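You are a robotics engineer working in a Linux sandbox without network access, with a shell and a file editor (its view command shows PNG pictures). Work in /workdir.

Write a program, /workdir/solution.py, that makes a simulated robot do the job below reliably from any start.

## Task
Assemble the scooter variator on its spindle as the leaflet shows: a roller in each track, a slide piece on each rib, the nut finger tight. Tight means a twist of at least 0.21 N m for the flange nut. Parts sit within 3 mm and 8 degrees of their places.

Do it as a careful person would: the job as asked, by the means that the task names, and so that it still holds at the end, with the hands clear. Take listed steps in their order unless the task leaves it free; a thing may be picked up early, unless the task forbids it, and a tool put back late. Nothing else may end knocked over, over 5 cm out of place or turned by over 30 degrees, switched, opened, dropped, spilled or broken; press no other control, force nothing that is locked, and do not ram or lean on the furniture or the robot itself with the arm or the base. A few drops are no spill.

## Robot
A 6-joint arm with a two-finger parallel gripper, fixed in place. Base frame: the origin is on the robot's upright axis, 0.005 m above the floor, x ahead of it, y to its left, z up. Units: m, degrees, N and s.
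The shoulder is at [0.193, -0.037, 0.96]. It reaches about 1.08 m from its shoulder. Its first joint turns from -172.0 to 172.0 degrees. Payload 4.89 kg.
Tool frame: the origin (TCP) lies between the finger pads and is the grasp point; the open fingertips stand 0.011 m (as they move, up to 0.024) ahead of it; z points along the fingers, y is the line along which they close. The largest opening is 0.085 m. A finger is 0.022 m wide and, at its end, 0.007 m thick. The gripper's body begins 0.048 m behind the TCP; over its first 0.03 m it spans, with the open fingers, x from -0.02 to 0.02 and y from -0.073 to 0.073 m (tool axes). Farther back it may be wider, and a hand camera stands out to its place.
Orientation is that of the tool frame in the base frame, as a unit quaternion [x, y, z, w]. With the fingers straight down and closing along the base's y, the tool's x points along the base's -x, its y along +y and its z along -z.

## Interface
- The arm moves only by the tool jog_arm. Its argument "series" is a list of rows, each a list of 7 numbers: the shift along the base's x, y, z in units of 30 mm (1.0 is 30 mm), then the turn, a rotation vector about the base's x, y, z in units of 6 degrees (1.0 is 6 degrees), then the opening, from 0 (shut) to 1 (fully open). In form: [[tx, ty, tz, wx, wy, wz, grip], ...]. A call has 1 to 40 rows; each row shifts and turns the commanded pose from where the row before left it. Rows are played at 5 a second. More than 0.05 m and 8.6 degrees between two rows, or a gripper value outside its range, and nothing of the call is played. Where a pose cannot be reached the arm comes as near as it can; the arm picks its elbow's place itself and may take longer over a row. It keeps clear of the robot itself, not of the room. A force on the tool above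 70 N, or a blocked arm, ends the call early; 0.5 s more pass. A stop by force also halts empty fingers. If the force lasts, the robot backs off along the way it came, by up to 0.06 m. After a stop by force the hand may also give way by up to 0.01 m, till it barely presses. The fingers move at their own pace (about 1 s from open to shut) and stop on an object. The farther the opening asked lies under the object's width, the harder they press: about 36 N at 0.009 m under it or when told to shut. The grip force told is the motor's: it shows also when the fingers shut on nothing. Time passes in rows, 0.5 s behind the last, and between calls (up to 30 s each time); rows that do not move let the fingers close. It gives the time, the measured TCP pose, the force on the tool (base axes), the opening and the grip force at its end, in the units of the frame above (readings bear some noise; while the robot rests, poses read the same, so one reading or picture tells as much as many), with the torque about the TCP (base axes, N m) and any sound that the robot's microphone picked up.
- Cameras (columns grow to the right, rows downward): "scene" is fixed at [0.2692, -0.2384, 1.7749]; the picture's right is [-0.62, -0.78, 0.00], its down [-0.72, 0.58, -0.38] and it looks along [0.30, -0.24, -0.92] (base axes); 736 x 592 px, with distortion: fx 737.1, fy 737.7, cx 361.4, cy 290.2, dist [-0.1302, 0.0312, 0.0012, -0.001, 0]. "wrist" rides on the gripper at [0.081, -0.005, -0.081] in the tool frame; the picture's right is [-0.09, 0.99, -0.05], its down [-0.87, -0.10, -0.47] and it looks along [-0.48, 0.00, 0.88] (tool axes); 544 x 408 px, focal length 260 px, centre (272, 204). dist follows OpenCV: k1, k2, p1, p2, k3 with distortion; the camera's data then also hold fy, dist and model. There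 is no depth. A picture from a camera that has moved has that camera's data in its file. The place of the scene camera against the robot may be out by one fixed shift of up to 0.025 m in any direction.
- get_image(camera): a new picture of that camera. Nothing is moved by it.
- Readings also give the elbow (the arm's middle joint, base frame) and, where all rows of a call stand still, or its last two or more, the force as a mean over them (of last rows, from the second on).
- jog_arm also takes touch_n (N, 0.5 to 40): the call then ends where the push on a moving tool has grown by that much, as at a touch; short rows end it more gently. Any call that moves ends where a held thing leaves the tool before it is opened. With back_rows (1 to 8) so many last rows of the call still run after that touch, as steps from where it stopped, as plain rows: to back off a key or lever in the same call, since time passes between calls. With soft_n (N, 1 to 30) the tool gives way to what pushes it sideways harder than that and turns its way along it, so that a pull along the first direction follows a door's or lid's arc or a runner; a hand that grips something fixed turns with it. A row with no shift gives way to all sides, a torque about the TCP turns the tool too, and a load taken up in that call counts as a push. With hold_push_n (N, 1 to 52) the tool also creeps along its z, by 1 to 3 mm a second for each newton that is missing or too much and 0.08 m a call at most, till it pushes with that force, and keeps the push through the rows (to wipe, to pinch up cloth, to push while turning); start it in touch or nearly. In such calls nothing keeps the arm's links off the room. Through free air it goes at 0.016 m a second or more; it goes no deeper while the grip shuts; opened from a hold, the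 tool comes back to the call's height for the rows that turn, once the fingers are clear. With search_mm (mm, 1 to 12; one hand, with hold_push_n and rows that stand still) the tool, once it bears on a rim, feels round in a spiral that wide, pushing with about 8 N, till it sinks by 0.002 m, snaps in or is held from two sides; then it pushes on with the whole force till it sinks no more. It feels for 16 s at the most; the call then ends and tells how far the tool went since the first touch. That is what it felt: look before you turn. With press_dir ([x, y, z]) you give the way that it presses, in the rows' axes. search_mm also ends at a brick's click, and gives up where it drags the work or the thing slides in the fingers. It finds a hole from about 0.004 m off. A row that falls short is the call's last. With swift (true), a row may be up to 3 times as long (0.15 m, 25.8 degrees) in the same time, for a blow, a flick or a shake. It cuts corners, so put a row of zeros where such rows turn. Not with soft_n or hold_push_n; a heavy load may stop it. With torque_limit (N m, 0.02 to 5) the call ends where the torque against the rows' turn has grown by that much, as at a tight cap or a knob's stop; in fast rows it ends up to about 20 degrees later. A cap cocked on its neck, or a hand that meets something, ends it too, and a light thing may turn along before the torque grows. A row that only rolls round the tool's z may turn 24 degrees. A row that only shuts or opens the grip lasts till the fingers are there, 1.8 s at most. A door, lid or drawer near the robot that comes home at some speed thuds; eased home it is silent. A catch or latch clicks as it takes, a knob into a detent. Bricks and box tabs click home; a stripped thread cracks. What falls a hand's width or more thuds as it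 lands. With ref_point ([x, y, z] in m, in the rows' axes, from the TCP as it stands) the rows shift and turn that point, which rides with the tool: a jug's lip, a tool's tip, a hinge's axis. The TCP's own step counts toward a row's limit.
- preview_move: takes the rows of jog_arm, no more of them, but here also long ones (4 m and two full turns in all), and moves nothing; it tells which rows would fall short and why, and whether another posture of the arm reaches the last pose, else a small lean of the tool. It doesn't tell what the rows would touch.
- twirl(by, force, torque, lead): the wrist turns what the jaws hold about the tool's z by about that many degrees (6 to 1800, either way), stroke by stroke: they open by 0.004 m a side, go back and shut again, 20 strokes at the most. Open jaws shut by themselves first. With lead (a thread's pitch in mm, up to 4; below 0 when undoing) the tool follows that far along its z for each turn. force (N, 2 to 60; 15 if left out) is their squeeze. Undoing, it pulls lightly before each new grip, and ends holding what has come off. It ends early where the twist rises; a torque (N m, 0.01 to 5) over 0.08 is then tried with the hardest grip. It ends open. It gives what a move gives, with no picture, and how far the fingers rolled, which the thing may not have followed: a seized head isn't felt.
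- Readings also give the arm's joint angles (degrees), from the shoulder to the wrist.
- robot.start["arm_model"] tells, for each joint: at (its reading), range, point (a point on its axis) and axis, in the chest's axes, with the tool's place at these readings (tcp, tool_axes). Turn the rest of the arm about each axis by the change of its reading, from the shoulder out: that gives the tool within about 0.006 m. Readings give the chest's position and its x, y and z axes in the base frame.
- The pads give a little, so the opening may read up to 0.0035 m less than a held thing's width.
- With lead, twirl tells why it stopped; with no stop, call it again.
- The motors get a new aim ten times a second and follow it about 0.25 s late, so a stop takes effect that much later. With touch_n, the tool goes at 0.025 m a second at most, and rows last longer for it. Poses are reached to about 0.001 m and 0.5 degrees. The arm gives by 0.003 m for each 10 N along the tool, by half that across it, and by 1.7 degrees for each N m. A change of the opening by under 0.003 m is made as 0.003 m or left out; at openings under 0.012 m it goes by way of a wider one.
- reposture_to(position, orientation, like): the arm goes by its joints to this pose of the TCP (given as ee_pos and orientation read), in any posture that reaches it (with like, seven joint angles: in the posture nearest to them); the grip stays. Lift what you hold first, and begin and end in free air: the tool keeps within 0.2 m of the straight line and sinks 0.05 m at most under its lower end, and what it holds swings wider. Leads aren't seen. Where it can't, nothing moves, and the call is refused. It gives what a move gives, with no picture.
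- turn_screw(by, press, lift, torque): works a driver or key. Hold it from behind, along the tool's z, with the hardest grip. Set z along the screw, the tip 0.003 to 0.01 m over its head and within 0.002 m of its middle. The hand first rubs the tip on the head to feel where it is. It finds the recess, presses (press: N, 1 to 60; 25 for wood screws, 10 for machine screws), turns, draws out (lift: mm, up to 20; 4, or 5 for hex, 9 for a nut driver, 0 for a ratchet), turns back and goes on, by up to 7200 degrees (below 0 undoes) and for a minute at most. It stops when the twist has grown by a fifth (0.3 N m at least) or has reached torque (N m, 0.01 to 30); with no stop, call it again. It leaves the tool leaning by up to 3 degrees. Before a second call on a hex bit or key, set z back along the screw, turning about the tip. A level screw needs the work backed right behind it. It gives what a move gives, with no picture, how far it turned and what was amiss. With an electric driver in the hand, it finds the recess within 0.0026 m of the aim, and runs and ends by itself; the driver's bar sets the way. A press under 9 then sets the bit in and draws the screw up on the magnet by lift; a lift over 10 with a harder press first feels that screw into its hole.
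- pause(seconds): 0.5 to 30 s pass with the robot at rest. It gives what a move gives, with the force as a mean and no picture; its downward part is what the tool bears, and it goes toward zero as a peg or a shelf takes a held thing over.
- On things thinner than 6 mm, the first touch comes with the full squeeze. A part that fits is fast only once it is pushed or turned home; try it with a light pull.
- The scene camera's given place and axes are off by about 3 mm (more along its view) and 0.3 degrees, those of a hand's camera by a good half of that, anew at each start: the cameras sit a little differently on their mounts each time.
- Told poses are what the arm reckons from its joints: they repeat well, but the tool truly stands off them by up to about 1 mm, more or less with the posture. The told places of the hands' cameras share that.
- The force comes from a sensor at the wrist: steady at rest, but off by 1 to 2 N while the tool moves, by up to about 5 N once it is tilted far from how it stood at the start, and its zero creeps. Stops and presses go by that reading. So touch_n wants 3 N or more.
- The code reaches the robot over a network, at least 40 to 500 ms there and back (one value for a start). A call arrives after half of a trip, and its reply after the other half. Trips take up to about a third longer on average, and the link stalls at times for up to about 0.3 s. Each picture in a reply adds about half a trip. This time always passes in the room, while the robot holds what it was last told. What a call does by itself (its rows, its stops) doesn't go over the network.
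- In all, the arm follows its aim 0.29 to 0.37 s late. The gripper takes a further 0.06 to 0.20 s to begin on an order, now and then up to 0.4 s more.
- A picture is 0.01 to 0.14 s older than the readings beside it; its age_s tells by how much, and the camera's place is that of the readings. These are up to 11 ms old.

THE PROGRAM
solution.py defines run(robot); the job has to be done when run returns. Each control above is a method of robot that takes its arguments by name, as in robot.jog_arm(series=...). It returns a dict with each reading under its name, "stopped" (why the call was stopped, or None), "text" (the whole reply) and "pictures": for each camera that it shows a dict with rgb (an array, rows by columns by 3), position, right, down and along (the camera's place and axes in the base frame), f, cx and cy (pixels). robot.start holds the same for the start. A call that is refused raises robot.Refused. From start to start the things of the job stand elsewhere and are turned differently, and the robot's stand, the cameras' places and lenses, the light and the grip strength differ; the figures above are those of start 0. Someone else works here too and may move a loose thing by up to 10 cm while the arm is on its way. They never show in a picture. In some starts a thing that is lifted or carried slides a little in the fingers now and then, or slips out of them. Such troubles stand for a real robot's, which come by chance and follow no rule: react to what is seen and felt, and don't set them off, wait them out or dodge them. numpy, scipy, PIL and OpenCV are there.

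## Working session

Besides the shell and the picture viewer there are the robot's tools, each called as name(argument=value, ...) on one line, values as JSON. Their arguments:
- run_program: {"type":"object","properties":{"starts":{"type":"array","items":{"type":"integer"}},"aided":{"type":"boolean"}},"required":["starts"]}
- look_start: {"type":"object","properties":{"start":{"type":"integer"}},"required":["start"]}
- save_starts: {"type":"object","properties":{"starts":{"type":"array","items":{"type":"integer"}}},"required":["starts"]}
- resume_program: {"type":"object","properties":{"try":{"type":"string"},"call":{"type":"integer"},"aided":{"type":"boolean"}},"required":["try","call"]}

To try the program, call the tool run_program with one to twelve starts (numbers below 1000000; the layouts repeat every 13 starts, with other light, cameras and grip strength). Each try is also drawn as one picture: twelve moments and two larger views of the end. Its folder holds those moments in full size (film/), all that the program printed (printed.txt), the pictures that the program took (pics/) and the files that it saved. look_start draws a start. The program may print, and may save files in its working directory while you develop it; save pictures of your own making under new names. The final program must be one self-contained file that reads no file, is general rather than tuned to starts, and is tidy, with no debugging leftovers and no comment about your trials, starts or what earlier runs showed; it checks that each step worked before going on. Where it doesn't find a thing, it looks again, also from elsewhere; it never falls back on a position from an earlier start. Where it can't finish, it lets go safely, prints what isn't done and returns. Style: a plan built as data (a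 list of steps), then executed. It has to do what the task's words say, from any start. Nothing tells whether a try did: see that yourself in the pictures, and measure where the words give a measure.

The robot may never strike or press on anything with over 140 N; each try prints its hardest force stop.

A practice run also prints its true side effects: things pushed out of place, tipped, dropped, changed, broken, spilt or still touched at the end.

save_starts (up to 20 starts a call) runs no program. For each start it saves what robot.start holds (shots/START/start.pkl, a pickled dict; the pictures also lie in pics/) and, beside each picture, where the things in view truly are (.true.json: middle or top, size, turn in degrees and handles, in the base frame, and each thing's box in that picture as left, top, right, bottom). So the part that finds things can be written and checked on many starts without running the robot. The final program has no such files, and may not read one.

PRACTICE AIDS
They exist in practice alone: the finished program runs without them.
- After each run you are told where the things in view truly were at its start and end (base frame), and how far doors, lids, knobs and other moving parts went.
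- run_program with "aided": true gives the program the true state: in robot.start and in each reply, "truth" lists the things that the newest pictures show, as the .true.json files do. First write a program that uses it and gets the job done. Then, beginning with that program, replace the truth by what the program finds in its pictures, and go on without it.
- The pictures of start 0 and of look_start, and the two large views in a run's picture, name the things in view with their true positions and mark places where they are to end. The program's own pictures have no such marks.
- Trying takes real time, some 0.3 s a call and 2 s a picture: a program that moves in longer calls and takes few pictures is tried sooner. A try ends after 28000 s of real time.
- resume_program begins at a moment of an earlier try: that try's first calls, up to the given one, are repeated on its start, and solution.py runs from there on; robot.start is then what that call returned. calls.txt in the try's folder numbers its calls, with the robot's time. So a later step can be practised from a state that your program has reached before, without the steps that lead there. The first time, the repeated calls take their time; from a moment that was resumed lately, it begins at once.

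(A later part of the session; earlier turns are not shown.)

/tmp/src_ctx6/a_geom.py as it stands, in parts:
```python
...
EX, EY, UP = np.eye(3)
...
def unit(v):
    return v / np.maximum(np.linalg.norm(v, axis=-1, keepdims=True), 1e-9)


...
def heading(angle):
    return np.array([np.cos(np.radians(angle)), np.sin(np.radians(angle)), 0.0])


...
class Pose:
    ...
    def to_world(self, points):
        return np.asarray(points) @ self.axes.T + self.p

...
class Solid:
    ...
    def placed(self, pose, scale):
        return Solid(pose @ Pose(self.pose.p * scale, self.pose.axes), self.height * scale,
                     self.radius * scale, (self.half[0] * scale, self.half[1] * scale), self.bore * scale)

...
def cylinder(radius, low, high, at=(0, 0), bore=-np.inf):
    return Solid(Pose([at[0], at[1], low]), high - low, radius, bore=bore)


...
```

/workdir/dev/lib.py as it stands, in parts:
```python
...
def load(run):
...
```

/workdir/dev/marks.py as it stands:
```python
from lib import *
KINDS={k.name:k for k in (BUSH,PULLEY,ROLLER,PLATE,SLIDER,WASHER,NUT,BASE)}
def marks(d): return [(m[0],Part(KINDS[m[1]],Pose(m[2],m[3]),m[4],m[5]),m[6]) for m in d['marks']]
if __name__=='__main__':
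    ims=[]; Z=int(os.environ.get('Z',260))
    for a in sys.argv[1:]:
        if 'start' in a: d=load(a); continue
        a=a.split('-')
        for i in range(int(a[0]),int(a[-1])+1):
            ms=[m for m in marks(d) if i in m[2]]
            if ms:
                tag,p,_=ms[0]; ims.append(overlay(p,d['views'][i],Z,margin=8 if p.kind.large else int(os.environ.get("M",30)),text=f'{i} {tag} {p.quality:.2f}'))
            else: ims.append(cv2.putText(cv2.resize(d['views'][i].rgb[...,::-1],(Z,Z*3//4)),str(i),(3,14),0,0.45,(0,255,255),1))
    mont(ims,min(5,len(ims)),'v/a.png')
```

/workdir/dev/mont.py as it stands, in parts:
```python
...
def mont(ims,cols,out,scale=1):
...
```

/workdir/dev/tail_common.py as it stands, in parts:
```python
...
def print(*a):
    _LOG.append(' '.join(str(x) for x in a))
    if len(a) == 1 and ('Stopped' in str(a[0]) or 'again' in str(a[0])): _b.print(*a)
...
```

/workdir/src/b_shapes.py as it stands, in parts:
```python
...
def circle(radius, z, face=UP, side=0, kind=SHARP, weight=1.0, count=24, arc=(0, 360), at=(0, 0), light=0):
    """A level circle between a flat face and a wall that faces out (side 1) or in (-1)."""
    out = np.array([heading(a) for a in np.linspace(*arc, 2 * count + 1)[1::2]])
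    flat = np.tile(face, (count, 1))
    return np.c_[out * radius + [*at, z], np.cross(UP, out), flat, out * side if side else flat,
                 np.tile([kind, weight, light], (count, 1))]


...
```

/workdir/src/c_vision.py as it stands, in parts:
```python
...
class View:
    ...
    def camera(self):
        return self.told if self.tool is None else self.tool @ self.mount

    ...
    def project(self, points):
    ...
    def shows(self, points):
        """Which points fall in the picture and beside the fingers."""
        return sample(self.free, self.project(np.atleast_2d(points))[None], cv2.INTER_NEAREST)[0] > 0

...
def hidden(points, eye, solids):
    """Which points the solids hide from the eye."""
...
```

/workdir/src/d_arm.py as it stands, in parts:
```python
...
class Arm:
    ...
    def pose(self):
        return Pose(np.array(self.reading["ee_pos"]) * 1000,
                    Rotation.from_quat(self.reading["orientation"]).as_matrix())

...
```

```bash
cd /workdir && cat src/c_vision.py; ls runs | tail -12; ls runs/028_start43
```

```text
# ------------------------------------------------------------------ pictures and model fitting

CHANNELS = np.array([[0.33, 0.34, 0.33], [0.9, 0, -0.9], [-0.6, 1.2, -0.6]], np.float32)
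FAINT_EDGE = 2.5              # grey levels per pixel


def sample(image, pixels, how=cv2.INTER_LINEAR):
    """The image's values at a two-dimensional array of pixel positions."""
    return cv2.remap(image, np.ascontiguousarray(pixels, np.float32), None, how)


class View:
    """A picture with its camera. For the hand camera, mount is the camera's pose in the tool."""

    def __init__(self, picture, tool=None, mount=None, opening=FULL_OPENING):
        self.rgb = picture["rgb"]
        self.focal = np.array([picture["f"], picture.get("fy") or picture["f"]], float)
        self.middle = np.array([picture["cx"], picture["cy"]]) - 0.5
        self.distortion = picture.get("dist")
        self.told = camera_pose(picture)
        self.tool, self.mount = tool, mount
        self.free = np.zeros(self.rgb.shape[:2], np.uint8)
        self.free[3:-3, 3:-3] = 1
        if tool is not None:
            self._mask_fingers(opening)

    @property
    def camera(self):
        return self.told if self.tool is None else self.tool @ self.mount

    def _mask_fingers(self, opening):
        for side, slab in itertools.product((-1, 1), finger_slabs(opening)[:-1]):
            corners = [[x * (half + 1), side * y, z + 0.5] for z, half, inner, outer in slab
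                       for x in (-1, 1) for y in (inner - 1, outer + 1.5)]
            self.free = self.free_beside(self.tool.to_world(corners))

    def free_beside(self, corners):
        """The picture's free area, less what a body with those corners covers."""
        return cv2.fillConvexPoly(self.free.copy(), cv2.convexHull(np.int32(self.project(corners).round())), 0)

    def project(self, points):
        q = self.camera.to_local(points)
        flat = np.clip(q[..., :2] / np.maximum(q[..., 2:], 1e-3), -4, 4)
        if self.distortion is not None:
            k1, k2, p1, p2, k3 = self.distortion
            x, y = flat[..., 0], flat[..., 1]
            r2 = x * x + y * y
            gain = 1 + r2 * (k1 + r2 * (k2 + r2 * k3))
            bent = np.stack([x * gain + 2 * p1 * x * y + p2 * (r2 + 2 * x * x),
                             y * gain + 2 * p2 * x * y + p1 * (r2 + 2 * y * y)], -1)
            flat = np.where(r2[..., None] < 2, bent, flat)
        return flat * self.focal + self.middle

    def shows(self, points):
        """Which points fall in the picture and beside the fingers."""
        return sample(self.free, self.project(np.atleast_2d(points))[None], cv2.INTER_NEAREST)[0] > 0

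    def window(self, pixels, margin, colour):
        """Gradients (x, y) around the pixels, with the window's corner."""
        size = np.array(self.rgb.shape[1::-1])
        low = np.clip(pixels.min(0) - margin, 0, size - 8).astype(int)
        high = np.clip(pixels.max(0) + margin, low + 8, size).astype(int)
        cut = np.s_[low[1]:high[1], low[0]:high[0]]
        mix = CHANNELS if colour is None else np.array([colour, [0] * 3, [0] * 3], np.float32)
        image = cv2.GaussianBlur(self.rgb[cut].astype(np.float32) @ mix.T, (0, 0), 0.7)
        free = self.free[cut][..., None]
        return cv2.Scharr(image, -1, 1, 0) / 32 * free, cv2.Scharr(image, -1, 0, 1) / 32 * free, low

    def colours(self, points):
        return sample(self.rgb, self.project(points)[None])[0].astype(float)


def camera_pose(picture):
    axes = np.array([picture["right"], picture["down"], picture["along"]], float).T
    return Pose(np.array(picture["position"]) * 1000, Rotation.from_matrix(axes).as_matrix())


def hidden(points, eye, solids):
    """Which points the solids hide from the eye."""
    steps = np.r_[np.arange(1.5, 30, 1.5), np.arange(30, 110, 4)]
    rays = points[:, None] + unit(eye - points)[:, None] * steps[:, None]
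    middle = rays.mean(0)
    spread = np.linalg.norm(points - points.mean(0), axis=1).max()
    blocked = np.zeros(len(points), bool)
    for solid in solids:
        if solid.distance(middle).min() <= spread:
            blocked |= solid.distance(rays).min(1) < -0.4
    return blocked


def visible_edges(part, view, screens=()):
    """Points, pixels, picture normals, weights and light sides of the edges that the view shows."""
    edges, eye = part.kind.edges, view.camera.p
    sight = unit(part.pose.to_local(eye) - edges[:, :3] * part.scale)
    first, second = (sight * edges[:, 6:9]).sum(1) > 0, (sight * edges[:, 9:12]).sum(1) > 0
    facing = np.where(edges[:, 12] == OUTLINE, first ^ second, first | second)
    edges, sight = edges[facing], sight[facing]
    points = part.pose.to_world(edges[:, :3] * part.scale)
    seen = view.shows(points)
    if seen.any():
        seen &= ~hidden(points, eye, part.solids()[1:] + list(screens))
    points, edges, sight = points[seen], edges[seen], sight[seen]
    pixels = view.project(points)
    along = unit(view.project(points + 0.1 * edges[:, 3:6] @ part.pose.axes.T) - pixels)
    weights = edges[:, 13] * np.linalg.norm(np.cross(sight, edges[:, 3:6]), axis=1)
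    return points, pixels, np.c_[-along[:, 1], along[:, 0]], weights, edges[:, 14]


def edge_field(gx, gy):
    """Edge direction as a doubled-angle vector whose length saturates with contrast."""
    xx, yy, xy = (gx * gx).sum(2), (gy * gy).sum(2), (gx * gy).sum(2)
    power = xx + yy + 1e-6
    return np.dstack([xx - yy, 2 * xy]) / (power + 2 * FAINT_EDGE * np.sqrt(power))[..., None]


def search(guesses, views, reach, step, screens=()):
    """Slides each guess sideways to where its edges match best; returns them best first."""
    grid = np.arange(-int(reach / step), int(reach / step) + 1) * step
    shifts = np.array([[x, y, 0] for x in grid for y in grid if np.hypot(x, y) <= reach + 0.1])
    scores, weight = np.zeros((len(guesses), len(shifts))), np.zeros(len(guesses))
    centre = guesses[0].centre()
    for view in views:
        offsets = view.project(centre + shifts) - view.project(centre)
        if not view.shows(centre + shifts).any():
            continue
        gx, gy, corner = view.window(view.project(guesses[0].hull()), abs(offsets).max() + 30,
                                     guesses[0].kind.colour)
        directions = cv2.GaussianBlur(edge_field(gx, gy), (0, 0), 0.7)
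        for i, guess in enumerate(guesses):
            _, pixels, normals, weights, _ = visible_edges(guess, view, screens)
            if len(pixels):
                x, y = normals.T
                wanted = np.c_[x * x - y * y, 2 * x * y] * weights[:, None]
                found = sample(directions, pixels - corner + offsets[:, None])
                scores[i] += found.reshape(len(shifts), -1) @ wanted.ravel()
                weight[i] += weights.sum()
    scores /= weight[:, None] + 5
    found = [Part(g.kind, g.pose.shifted(shifts[s.argmax()]), g.scale, s.max())
             for g, s in zip(guesses, scores)]
    return sorted(found, key=lambda part: -part.quality)


def match_edges(part, view, span, screens):
    """Looks across each model edge for the picture's edge.

    Returns the points, the pixels that each would move across its edge for a millimetre of
    shift, the offsets found (pixels), how sure each find is, and the samples' weights.
    """
    points, pixels, normals, weights, light = visible_edges(part, view, screens)
    if len(points) < 4:
        return np.zeros((0, 3)), np.zeros((0, 3)), np.zeros(0), np.zeros(0), np.zeros(0)
    gx, gy, corner = view.window(pixels, span + 6, part.kind.colour)
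    steps = np.arange(-span - 0.5, span + 0.6, 0.5)
    probe = pixels[:, None] - corner + normals[:, None] * steps[:, None]
    gx, gy = sample(gx, probe, cv2.INTER_CUBIC), sample(gy, probe, cv2.INTER_CUBIC)
    nx, ny = normals[:, 0, None, None], normals[:, 1, None, None]
    across, along = np.linalg.norm(gx * nx + gy * ny, axis=2), np.linalg.norm(gy * nx - gx * ny, axis=2)
    peak = np.zeros(across.shape, bool)
    peak[:, 1:-1] = (across[:, 1:-1] > across[:, :-2]) & (across[:, 1:-1] >= across[:, 2:])
    strength = np.maximum(across - along, 0) * peak * ((gx * nx + gy * ny)[..., 0] * light[:, None] <= 0)
    best = np.clip((np.sqrt(strength) * np.exp(-0.5 * (steps / span) ** 2)).argmax(1), 1, len(steps) - 2)
    rows = np.arange(len(points))
    before, at, after = (across[rows, best + k] for k in (-1, 0, 1))
    offsets = steps[best] + np.clip(0.25 * (after - before) / np.maximum(2 * at - before - after, 1e-6),
                                    -0.5, 0.5)
    sure = strength[rows, best] ** 2 / (strength[rows, best] ** 2 + FAINT_EDGE ** 2)
    slopes = np.stack([((view.project(points + 0.1 * e) - pixels) * normals).sum(1) * 10
                       for e in np.eye(3)], 1)
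    return points, slopes, offsets, sure, weights


def rate(part, views, screens=()):
    """The share of the part's visible edges that the pictures confirm."""
    found, total = 0.0, 3.0
    for view in views:
        _, _, offsets, sure, weights = match_edges(part, view, 1.5, screens)
        found += (weights * sure * np.exp(-0.5 * (offsets / 0.8) ** 2)).sum()
        total += weights.sum()
    return found / total


def fit(guess, views, screens=(), shift=(5, 5, 0.7), twist=(0.01, 0.01, 10), growth=1e-5,
        frame=np.eye(3), spans=(3, 2, 1.5, 1.5, 1), mount=None):
    """Refines a part's pose on its edges in several views.

    shift, twist (along frame's axes) and growth say how far the guess may be off. With mount,
    the hand camera's pose in the tool is refined too, in place.
    """
    part = guess.at(guess.pose)
    slack = np.r_[shift, np.radians(twist), growth, [] if mount is None else [3, 3, 0.001, .01, .01, .01]]
    gone = np.zeros(len(slack))
    for span in spans:
        matrix, vector = np.diag(slack ** -2.0), -gone / slack ** 2
        for view in views:
            points, slopes, offsets, sure, weights = match_edges(part, view, span, screens)
            arms = points - part.pose.p
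            rows = np.c_[slopes @ frame, np.cross(arms, slopes) @ frame, (arms * slopes).sum(1)]
            if mount is not None:
                rows = np.c_[rows, -slopes @ view.tool.axes,
                             -np.cross(points - view.camera.p, slopes) @ view.tool.axes]
            trusted = rows.T * (2 * weights * sure / (1 + (offsets / (0.45 * span)) ** 2))
            matrix += trusted @ rows
            vector += trusted @ offsets
        change = np.linalg.solve(matrix, vector)
        gone += change
        part.pose = Pose(part.pose.p + frame @ change[:3],
                         turn(np.degrees(frame @ change[3:6])) @ part.pose.axes)
        part.scale *= 1 + change[6]
        if mount is not None:
            mount.p = mount.p + change[7:10]
            mount.axes = turn(np.degrees(change[10:])) @ mount.axes
    part.quality = rate(part, views, screens)
    return part


def best_fit(guesses, views, reach, screens=(), keep=3, step=1.2, **slack):
    """Searches from all guesses, refines the most promising and returns the best."""
    found = search(guesses, views, reach, step, screens)[:keep]
    return max((fit(part, views, screens, **slack) for part in found), key=lambda part: part.quality)


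def peaks(score, spacing, count):
    """Indices of the highest local maxima of a map, best first."""
    score, found = score.astype(np.float32), []
    for _ in range(count):
        row, column = np.unravel_index(score.argmax(), score.shape)
        found.append((row, column))
        cv2.circle(score, (int(column), int(row)), int(spacing), float(score.min()), -1)
    return found


def ring_mean(image, inner, outer):
    """Each pixel's mean over the ring between two radii (pixels)."""
    span = np.arange(-int(outer), int(outer) + 1)
    radius = np.hypot(*np.meshgrid(span, span))
    kernel = ((radius >= inner) & (radius <= outer)).astype(np.float32)
    return cv2.filter2D(image.astype(np.float32), -1, kernel / kernel.sum())


def find_base(view, middle):
    """The spindle base in a picture, at the height of that point and within the arm's reach of it."""
    cell = 4.0
    span = np.arange(-1000, 1000, cell)
    ground = middle + np.dstack(np.broadcast_arrays(*np.meshgrid(span, span), 0))
    pixels = view.project(ground + UP * 30)
    rgb = np.log(sample(view.rgb, pixels) + 10.0)
    grey, blue = rgb.mean(2), rgb[..., 2] - rgb[..., 0]
    disc, rim = (10 / cell, 40 / cell), (49 / cell, 60 / cell)
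    mottle = np.sqrt(np.maximum(ring_mean(grey ** 2, *disc) - ring_mean(grey, *disc) ** 2, 0))
    score = (ring_mean(grey, *disc) - np.maximum(ring_mean(grey, *rim), ring_mean(grey, 65 / cell, 95 / cell))
             - mottle + ring_mean(blue, *rim) - ring_mean(blue, 90 / cell, 110 / cell))
    score[ring_mean(sample(view.free, pixels, cv2.INTER_NEAREST), 0, 110 / cell) < 0.9] = score.min()
    return max((best_fit([Part(BASE, Pose(ground[at], turn(UP * yaw)), scale)
                          for yaw in range(0, 90, 5) for scale in (0.92, 0.96, 1, 1.04, 1.08)],
                         [view], 16, step=2, growth=0.03, shift=(5, 5, 0.01))
                for at in peaks(score, 40 / cell, 10)), key=lambda part: part.quality)


def face_leaflet(base, view):
    """The square base's pose, with its y axis turned away from the robot and toward the white leaflet."""
    def whiteness(pose):
        patch = pose.to_world([[x, y, 0] for x in range(-100, 200, 15) for y in range(200, 380, 15)])
        return np.mean(view.colours(patch).min(1) ** 2) * (pose.p @ pose.axes[:, 1] > 0)

    return max((base.pose @ Pose([0, 0, 0], turn(UP * by)) for by in (0, 90, 180, 270)), key=whiteness)

025_start47
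025_start48
028_start1024
028_start1028
028_start43
028_start49
028_start50
028_start51
028_start52
028_start54
028_start57
028_start60
calls.txt
film
film.png
log.txt
pics
printed.txt
solution.py
views.pkl
```

```bash
cd /workdir && grep -n -i -E "slide|stock|again|LOST|Stopped" runs/028_start43/log.txt | cut -c1-190 | head -60; cat dev/lib.py; cat dev/t_all.py
```

```text
3:stock [('slidin', np.float64(0.54)), ('roller', np.float64(0.56))] 14 of 14
4:inspect slide piece [10, 11] q 0.80 moved [-0.09  1.32  0.13] foot 6.3 lean 0.6 tilt 1
6:pick slide piece final False lean [-0.  0.  0.] roll 156 open 20.8 tips 16.5
14:  bears, left 58.24 [ 0.67  0.64 58.24] stopped in row 5: the force on
16:   STOP stopped in row 3: it sank and bears again, or is held from two sides; the commanded pose is now the measured o 139.3
17:  search [0.08 0.69 0.24] stopped in row 3: it sank and bears again, or is held from two sides; the commanded pose is now the measured one
24:  bears, left 34.00 [-0.28  0.36 34.  ] stopped in row 15: the force o
33:  bears, left 1.00 [-0.31  1.    0.4 ] stopped in row 5: the force on
41:  bears, left 0.91 [-0.21  0.91  0.07] stopped in row 5: the force on
49:  bears, left 1.60 [-0.51  1.6  -0.04] stopped in row 5: the force on
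59:   STOP stopped in row 5: the held thing left the tool; the commanded pose is now the measured one 377.2
60:LOST stopped in row 5: the held thing left the tool; the commanded pose is now the measured one 377.2 [  88.44 -177.5    81.18]
61:roller 4 into a track: the part slipped out of the fingers; trying again
63:stock [('roller', np.float64(0.56)), ('slide ', np.float64(0.4))] 9 of 9
77:  bears, left 2.39 [-0.72  2.39 -0.14] stopped in row 4: the force on
78:  bears, left 2.29 [-0.38  2.29  0.72] stopped in row 4: the force on
79:  bears, left 4.79 [-0.05  4.79 -1.06] stopped in row 3: the force on
80:  bears, left 2.09 [-0.09  2.09 -0.65] stopped in row 5: the force on
92:  bears, left 1.49 [-1.06  1.49  0.39] stopped in row 4: the force on
109:  bears, left 0.60 [-0.34  0.6   0.17] stopped in row 5: the force on
118:  bears, left 0.14 [ 0.75 -0.29  0.14] stopped in row 14: the force o
123:  search seat again  piece [103, 104] q 0.48 [32.95 17.8  77.63] tilt 1
126:  search seat again  piece [105, 106] q 0.42 [-32.97  19.55  80.15] tilt 4
129:  search seat again  piece [107, 108] q 0.48 [ -1.18 -36.63  73.86] tilt 7
130:inspect slide piece [109, 110, 111] q 0.76 moved [-0.88 -0.51 -0.05] foot -0.2 lean 1.3 tilt 1
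132:pick slide piece final True lean [-0. -0.  0.] roll -51 open 18.1 tips 10.0
138:  bears, left 1.00 [-0.83 -0.39  1.  ] stopped in row 7: the force on
144:  search seat again  piece [116, 117] q 0.43 [-32.61  19.54  80.3 ] tilt 3
147:  search seat again  piece [118, 119] q 0.47 [ -1.37 -36.72  73.99] tilt 9
148:inspect slide piece [120, 121] q 0.83 moved [-0.69  0.11  0.19] foot 0.2 lean 2.3 tilt 2
150:pick slide piece final True lean [-0.  0.  0.] roll -79 open 18.1 tips 10.6
156:  bears, left 6.76 [-1.52 -0.13  6.76] stopped in row 5: the force on
157:  bears, left 1.36 [ 1.14 -0.71  1.36] stopped in row 5: the force on
163:  search seat again  piece [126, 127] q 0.39 [-32.27  19.66  78.8 ] tilt 1
164:inspect slide piece [128, 129] q 0.41 moved [4.35 8.72 0.03] foot -0.1 lean 0.4 tilt 90
165:slide piece 3 onto a rib: the slide piece is not where it was seen; trying again
168:stock [('slide ', np.float64(0.43))] 3 of 3
171:  search seat again  piece [136, 137] q 0.36 [-32.53  19.65  79.1 ] tilt 1
172:inspect slide piece [138, 139] q 0.43 moved [12.03  2.53 -2.64] foot -0.4 lean 2.1 tilt 90
176:slide piece 3 onto a rib: the slide piece is not where it was seen; trying again
179:stock [('slide ', np.float64(0.48))] 3 of 3
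180:inspect slide piece [148, 149] q 0.28 moved [-4.71  2.85  2.22] foot 5.3 lean 7.1 tilt 7
181:slide piece 3 onto a rib: the slide piece is not where it was seen; trying again
184:stock [('slide ', np.float64(0.39))] 3 of 3
187:  search seat again  piece [156, 157] q 0.36 [-32.45  19.65  80.15] tilt 2
188:inspect slide piece [158, 159] q 0.39 moved [-3.5   2.14 -1.27] foot -1.8 lean 0.9 tilt 90
189:slide piece 3 onto a rib: the slide piece is not where it was seen; trying again
192:stock [('slide ', np.float64(0.36))] 3 of 3
195:  search seat again  piece [166, 167] q 0.42 [-32.45  19.43  78.42] tilt 3
196:inspect slide piece [168, 169] q 0.39 moved [ 4.06 10.68  2.03] foot -0.5 lean 0.9 tilt 1
197:slide piece 3 onto a rib: the slide piece is not where it was seen; trying again
200:stock [('slide ', np.float64(0.45))] 3 of 3
203:  search seat again  piece [176, 177] q 0.40 [-32.27  19.8   78.76] tilt 1
204:inspect slide piece [178, 179, 180, 181] q 0.34 moved [ 0.12 -3.48 -0.11] foot -5.5 lean 43.5 tilt 110
205:slide piece 3 onto a rib: the slide piece is not where it was seen; trying again
208:stock [('slide ', np.float64(0.38))] 3 of 3
211:  search seat again  piece [188, 189] q 0.38 [-32.52  19.46  80.16] tilt 3
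212:inspect slide piece [190, 191] q 0.47 moved [-3.81 -0.22 -0.2 ] foot -0.0 lean 0.4 tilt 90
216:slide piece 3 onto a rib: the slide piece is not where it was seen; trying again
219:stock [('slide ', np.float64(0.37))] 3 of 3
import glob,sys,os,pickle,json,time
sys.path.insert(0,'/workdir')
exec(compile(''.join(open(f).read() for f in sorted(glob.glob('/workdir/src/*.py'))),'solution','exec'))
from dev.mont import mont
from dev.cam import start,truth
np.set_printoptions(suppress=True,linewidth=160,precision=2)
def overlay(parts,view,size=300,screens=(),margin=10,gamma=0.8,text=''):
    if not isinstance(parts,list): parts=[parts]
    u=view.project(parts[0].hull()); c=(u.min(0)+u.max(0))/2; h=max(np.ptp(u,axis=0))/2+margin; z=size/2/h
    im=cv2.warpAffine(np.ascontiguousarray(view.rgb[...,::-1]),np.array([[z,0,(h-c[0])*z],[0,z,(h-c[1])*z]]),(size,size),flags=cv2.INTER_CUBIC)
    im=(255*(im/255)**gamma).astype(np.uint8)
    for p in parts:
        for q in (visible_edges(p,view,screens)[1]-c+h)*z: cv2.circle(im,(int(round(q[0])),int(round(q[1]))),1 if size>=250 else 0,(0,0,255),-1)
    cv2.putText(im,text,(3,14),0,0.45,(0,255,255),1)
    return im
def load(run):
    d=pickle.load(open(f'/workdir/runs/{run}/views.pkl','rb'))
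    mount=Pose(*(d.get('mount') or d['views'][-1]['mount'])); vs=[]
    for x in d['views']:
        rgb=cv2.imdecode(x['rgb'],1); p,a=x['told']
        v=View(dict(rgb=rgb,f=x['f'],cx=272,cy=204,position=p/1000,right=a[:,0],down=a[:,1],along=a[:,2]),Pose(*x['tool']),mount,x['opening'])
        v.truth=x['truth']; v.clock=x['clock']; v.opening=x['opening']; v.index=len(vs); vs.append(v)
    d['views']=vs; d['mount']=mount
    if 'base' in d: d['base']=Part(BASE,Pose(*d['base'][:2]),d['base'][2])
    return d
SURVEYS={s:('007' if s in (3,8) else '008')+f'_start{s}' for s in range(13)}
def _cand(*a): pass
# t_all.py RUN... : replays the first survey after each loss
from marks import *
import lib,re,copy,io,contextlib
W=Counter(s.arguments[0] for s in PLAN if s.action is Job.fit_part)
for run in sys.argv[1:]:
    run,*only=run.split(':')
    d=load(run); VV=d['views']; M=marks(d)
    with contextlib.redirect_stdout(io.StringIO()):
        be0=Bench(d['base'],VV[:10]); be0.take_stock(VV[:10],W)
    log=open(f'/workdir/runs/{run}/log.txt').read().split('\n'); oks=[l for l in log if ' confirm ' in l]
    starts=[v.index for v in VV[10:-5] if all(not any(i in m[2] for m in M) and abs(be0.frame.to_local(VV[i].tool.p)[2]-215)<3 for i in range(v.index,v.index+6))]
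    last=None
    for a in starts:
        if only and str(a) not in only: continue
        picks=[m for m in M if m[0]=='pick' and m[2][0]<a]
        if not picks or (picks[-1] is last and str(a) not in os.environ.get('ALSO','').split()): continue
        last=picks[-1]; V=VV[a:a+6]; be=copy.copy(be0); be.fitted=[]; be.footprints=list(be0.footprints)
        for (tag,p,idx),l in zip([m for m in M if m[0]=='confirm'],oks):
            if idx[0]<a and 'OK' in l: be.fitted.append(copy.copy(p))
        for tag,p,idx in picks: be.loose=[x for x in be.loose if not(x.kind is p.kind and apart(x.centre(),p.centre())<10)]
        job=Job.__new__(Job); job.bench=be; job.spindle=be.frame
        want={kk:n-len(be.mounted(kk)) for kk,n in W.items()}; out=[]
        lib._cand=lambda s,p,bonus,doubt,least: (out.append((p.quality+bonus,p)),setattr(p,'mis',doubt))
        before=list(be.loose); t=time.time()
        with contextlib.redirect_stdout(io.StringIO()): job.follow_stack(V,span=60); be.take_stock(V,want)
        lib._cand=lambda *a:0
        def true(k): return [np.array(x['centre'])*1000 for v in V for x in v.truth or [] if k.name.split()[-1] in x['name']]
        def ok(p): return any(np.linalg.norm(c-p.centre())<7 for c in true(p.kind))
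        s=''
        for p in [p for p in be.loose if p not in before]:
            ph=max([m for m,o in out if o.kind is p.kind and not ok(o) and not taken(o.centre(),[p])],default=0)
            s+=' | %s %s q%.2f m%.2f %s ph%.2f'%(p.kind.name[-6:],be.frame.to_local(p.centre()).round().astype(int).tolist(),p.quality,max(m for m,o in out if o is p),'ok' if ok(p) else 'PHANTOM' if V[0].truth else '?',ph)
        k=last[1].kind; miss=[be.frame.to_local(c).round().astype(int).tolist() for c in true(k) if all(np.linalg.norm(c-p.centre())>7 for p in be.loose+be.fitted if p.kind is k)][:1]
        print(run,a,k.name[-6:],'MISSED %s'%miss if miss else '',s,'%.0fs'%(time.time()-t),flush=True)
        if only:
            for m,p in out:
                if p.kind is k and (m>0.5 or any(apart(c,p.centre())<20 for c in true(k))): print('      ',be.frame.to_local(p.centre()).round(),'q %.2f m %.2f mis %.2f tilt %.0f'%(p.quality,m,p.mis,p.pose.tilt),tint(p,Chart(be.frame,V).views_of(p.centre()) or V)-be.tints[k],'ok' if ok(p) else '', 'taken' if taken(p.centre(),be.things(p)) else '')
```

View /workdir/runs/028_start43/film.png

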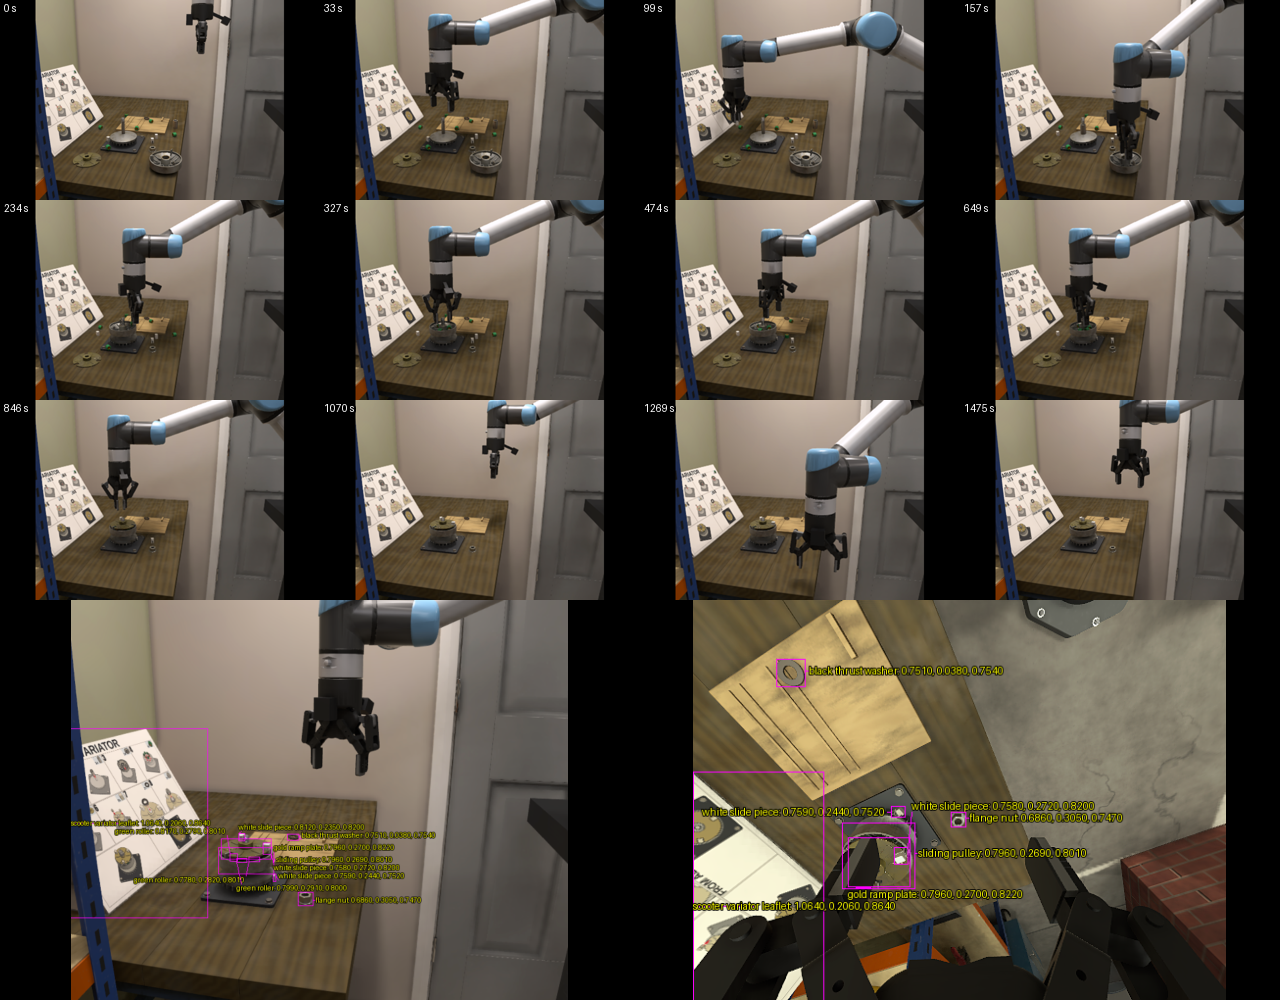

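```bash
cd /workdir && sed -n 1,12p runs/028_start43/log.txt | cut -c1-200; sed -n 54,100p runs/028_start43/log.txt | cut -c1-200; cd dev; cat > /tmp/x.py <<'E'
from marks import *
d=load('028_start43'); V=d['views']
pts=[np.array([759,244,752.]),np.array([696,244,748.])]
ims=[]
for v in V:
    if v.shows(pts[0])[0] and v.shows(pts[1])[0] and not hidden(np.array([pts[0]+UP*3]),v.camera.p,[cylinder(46,25,84).placed(d['base'].pose,1)])[0]:
        u=v.project((pts[0]+pts[1])/2); dist=np.linalg.norm(v.camera.p-pts[0]); h=260*70/dist; z=200/2/h
        im=cv2.warpAffine(np.ascontiguousarray(v.rgb[...,::-1]),np.array([[z,0,(h-u[0])*z],[0,z,(h-u[1])*z]]),(200,200),flags=cv2.INTER_CUBIC)
        cv2.putText(im,'%d t%.0f'%(v.index,v.clock),(3,14),0,0.45,(0,255,255),1); ims.append(im)
print(len(ims)); mont(ims[:36],6,'../v/a.png')
E
python - < /tmp/x.py
```

```text
rough q 0.83
base [795.21 269.39 738.12] scale 1.0485 q 0.77 dz 0.80 spindle top [0.14 0.54 0.01] tilt 0.41
stock [('slidin', np.float64(0.54)), ('roller', np.float64(0.56))] 14 of 14
inspect slide piece [10, 11] q 0.80 moved [-0.09  1.32  0.13] foot 6.3 lean 0.6 tilt 1
  slot [ 0.01 -0.11 -0.1   0.46] [10, 11]
pick slide piece final False lean [-0.  0.  0.] roll 156 open 20.8 tips 16.5
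  left 0.8 width 10.0 view 12 q 0.29 before [-6.9   0.16 26.42] after [-5.57  0.2  26.42] dyaw -1.8
  set down [ 45.   120.     8.39] left 0.9 lean [0. 0. 0.] drop 0.3
inspect drive bush [13, 14] q 0.62 moved [ 0.04 -0.07 -0.11] foot 0.9 lean 0.4 tilt 0
pick drive bush final True lean [-0. -0.  0.] roll 7 open 28.0 tips 17.4
  left 0.0 width 19.6 view 15 q 0.52 before [-0.46 -0.11 22.68] after [-0.47 -0.56 22.68] dyaw -0.0
  in hand 16 [-0.36 -0.21  0.45] [-0.   -0.07 -0.04] q 0.50 0.54 px 0.4 open 19.6 
true up sliding pulley [ 0.56  0.4  -0.  ] -5.4
     pulley [-0.19  0.32] -5.5 q 0.75
inspect roller [47, 48] q 0.86 moved [-0.64 -0.12  0.24] foot 1.2 lean 0.7 tilt 89
pick roller final True lean [ 0. -0.  0.] roll -67 open 21.0 tips 12.5
  left 0.3 width 12.8 view 49 q 0.74 before [-9.61 -0.06 27.74] after [-9.61  0.   27.74] dyaw 0.9
   STOP stopped in row 5: the held thing left the tool; the commanded pose is now the measured one 377.2
LOST stopped in row 5: the held thing left the tool; the commanded pose is now the measured one 377.2 [  88.44 -177.5    81.18]
roller 4 into a track: the part slipped out of the fingers; trying again
     pulley [-0.08  0.88] -5.5 q 0.56
stock [('roller', np.float64(0.56)), ('slide ', np.float64(0.4))] 9 of 9
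true up sliding pulley [ 0.88  0.04 -0.  ] -5.5
     pulley [-0.22  1.05] -5.6 q 0.78
true up sliding pulley [ 1.06  0.16 -0.  ] -5.6
     pulley [-0.18  1.  ] -5.6 q 0.76
inspect roller [60, 61] q 0.83 moved [ 0.14 -0.06 -1.98] foot 0.1 lean 4.7 tilt 5
pick roller final False lean [  8. -34.   0.] roll 10 open 23.6 tips 1.3
  left -0.3 width 15.9 view 62 q 0.61 before [ 2.06 -0.22 22.53] after [ 2.12 -0.06 22.5 ] dyaw 0.0
  set down [105.  120.    7.8] left 1.6 lean [-47. -11.   0.] drop 4.2
inspect roller [63, 64] q 0.82 moved [2.85 0.94 0.03] foot -0.1 lean 1.1 tilt 89
pick roller final True lean [0. 0. 0.] roll 12 open 21.0 tips 11.2
  left -0.1 width 12.8 view 65 q 0.61 before [-9.72  0.26 27.34] after [-10.44   0.    27.34] dyaw 0.4
  in hand 66 [-0.45  0.    0.92] [-0.    0.04 -0.03] q 0.58 0.67 px 0.4 open 12.8 
     pulley [1.26 1.38] -6.3 q 0.57
  bears, left 2.39 [-0.72  2.39 -0.14] stopped in row 4: the force on
  bears, left 2.29 [-0.38  2.29  0.72] stopped in row 4: the force on
  bears, left 4.79 [-0.05  4.79 -1.06] stopped in row 3: the force on
  bears, left 2.09 [-0.09  2.09 -0.65] stopped in row 5: the force on
     pulley [0.53 0.26] -4.3 q 0.71
  confirm OK roller [67, 68] q 0.76 [-0.39  1.16  0.24] lean 1.9 r 21.8 z 56.3 t 549.5
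true up sliding pulley [ 0.24 -0.54  0.  ] -4.3
     pulley [0.46 0.51] -4.3 q 0.68
true up sliding pulley [ 0.49 -0.49  0.  ] -4.3
     pulley [0.44 0.59] -4.3 q 0.64
inspect roller [73, 74] q 0.83 moved [ 1.36 -0.21 -0.08] foot 10.3 lean 0.2 tilt 90
pick roller final True lean [-0. -0.  0.] roll 61 open 21.0 tips 21.5
  left -0.5 width 12.8 view 75 q 0.71 before [-9.23 -0.31 27.8 ] after [-9.43  0.   27.81] dyaw 0.0
  in hand 76 [-0.65 -0.01  0.53] [-0.   -0.    0.04] q 0.55 0.60 px 0.3 open 12.8 
     pulley [ 0.4  -0.71] -7.2 q 0.42
  bears, left 1.49 [-1.06  1.49  0.39] stopped in row 4: the force on
     pulley [0.37 0.35] -5.0 q 0.64
  confirm OK roller [77, 78] q 0.70 [ 1.27 -1.61  0.66] lean 5.0 r 20.5 z 57.0 t 628.8
true up sliding pulley [ 0.33 -0.38  0.  ] -5.0
     pulley [0.56 0.43] -5.1 q 0.64
true up sliding pulley [ 0.4  -0.58  0.  ] -5.1
     pulley [0.41 0.35] -5.2 q 0.65
inspect roller [83, 84] q 0.77 moved [ 0.81 -0.38 -2.  ] foot 0.5 lean 9.7 tilt 10
  not level 0.64
85
```

View /workdir/v/a.png

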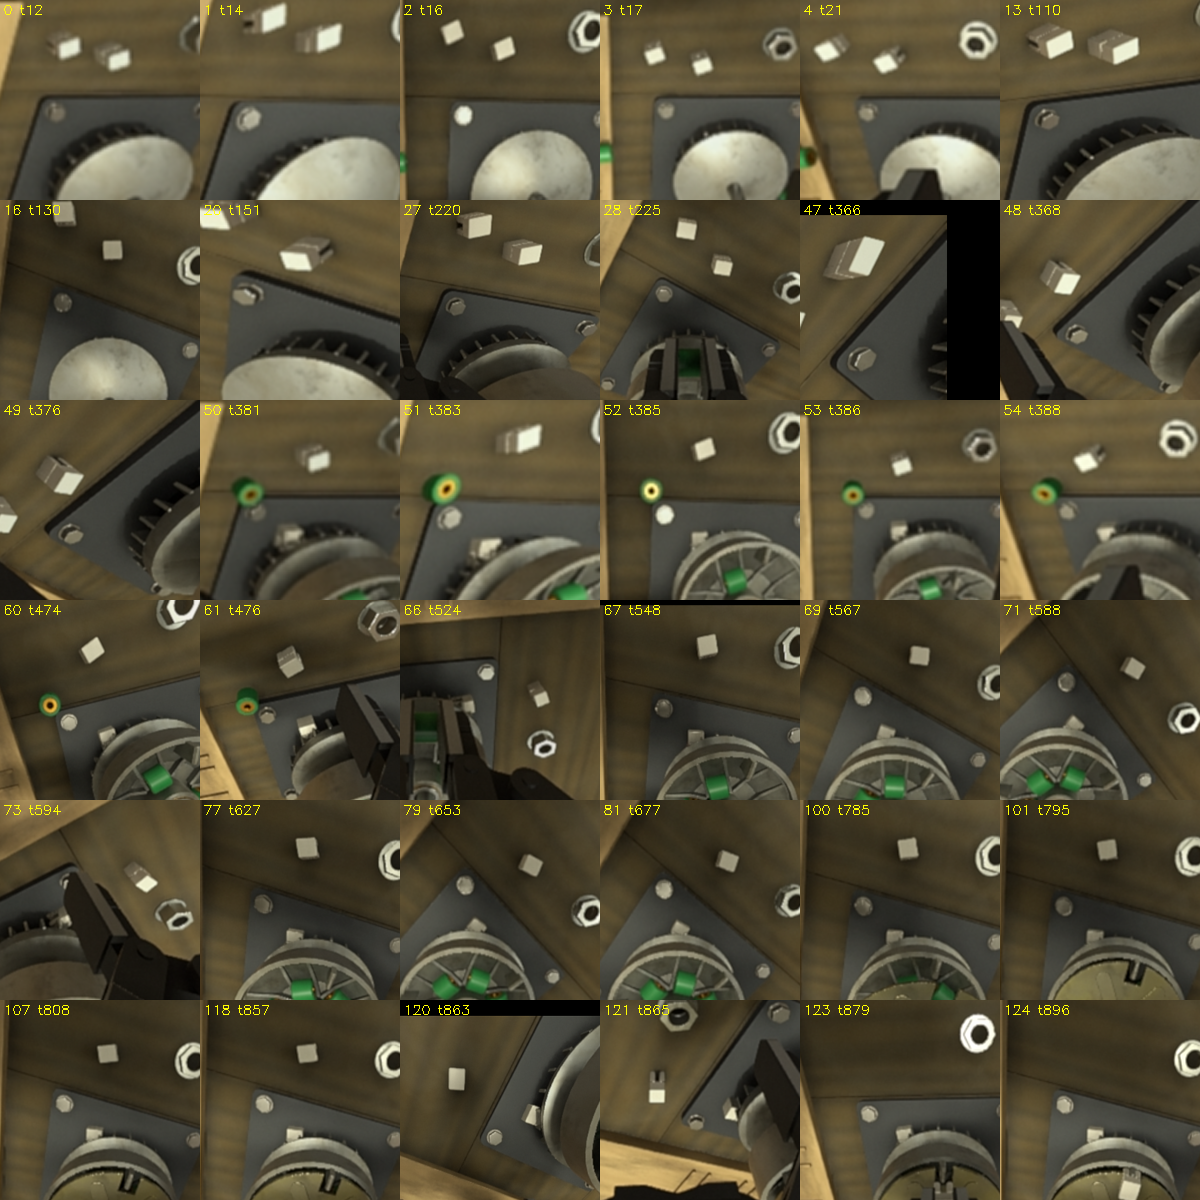

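```bash
cd /workdir/dev; ls ../runs/028_start43/film; cat > /tmp/x.py <<'E'
from marks import *
d=load('028_start43'); V=d['views']; B=d['base']
ims=[]
for i in (13,20,48,49,61,121):
    v=V[i]; c=B.pose.to_world([0,0,15]); out=unit((v.camera.p-c)*[1,1,0]); c=c+out*45
    u=v.project(c); dist=np.linalg.norm(v.camera.p-c); h=260*45/dist; z=400/2/h
    im=cv2.warpAffine(np.ascontiguousarray(v.rgb[...,::-1]),np.array([[z,0,(h-u[0])*z],[0,z,(h-u[1])*z]]),(400,400),flags=cv2.INTER_CUBIC)
    im=(255*(im/255)**0.55).astype(np.uint8)
    for r,zz,col in ((40,5.6,(0,0,255)),(43,5.6,(0,255,0)),(45.9,26,(255,0,0))):
        for q in (v.project(B.pose.to_world((np.array([heading(a) for a in range(0,360,4)])*r+UP*zz)*B.scale))-u+h)*z: cv2.circle(im,(int(q[0]),int(q[1])),1,col,-1)
    cv2.putText(im,'%d'%(v.index),(3,14),0,0.45,(0,255,255),1); ims.append(im)
mont(ims,3,'../v/a.png')
import glob
f=sorted(glob.glob('../runs/028_start43/film/*'))
im=cv2.imread(f[11]); print(im.shape,f[11])
E
python - < /tmp/x.py
```

```text
00_0s.png
01_33s.png
02_99s.png
03_157s.png
04_234s.png
05_327s.png
06_474s.png
07_649s.png
08_846s.png
09_1070s.png
10_1269s.png
11_1475s.png
(400, 640, 3) ../runs/028_start43/film/11_1475s.png
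```

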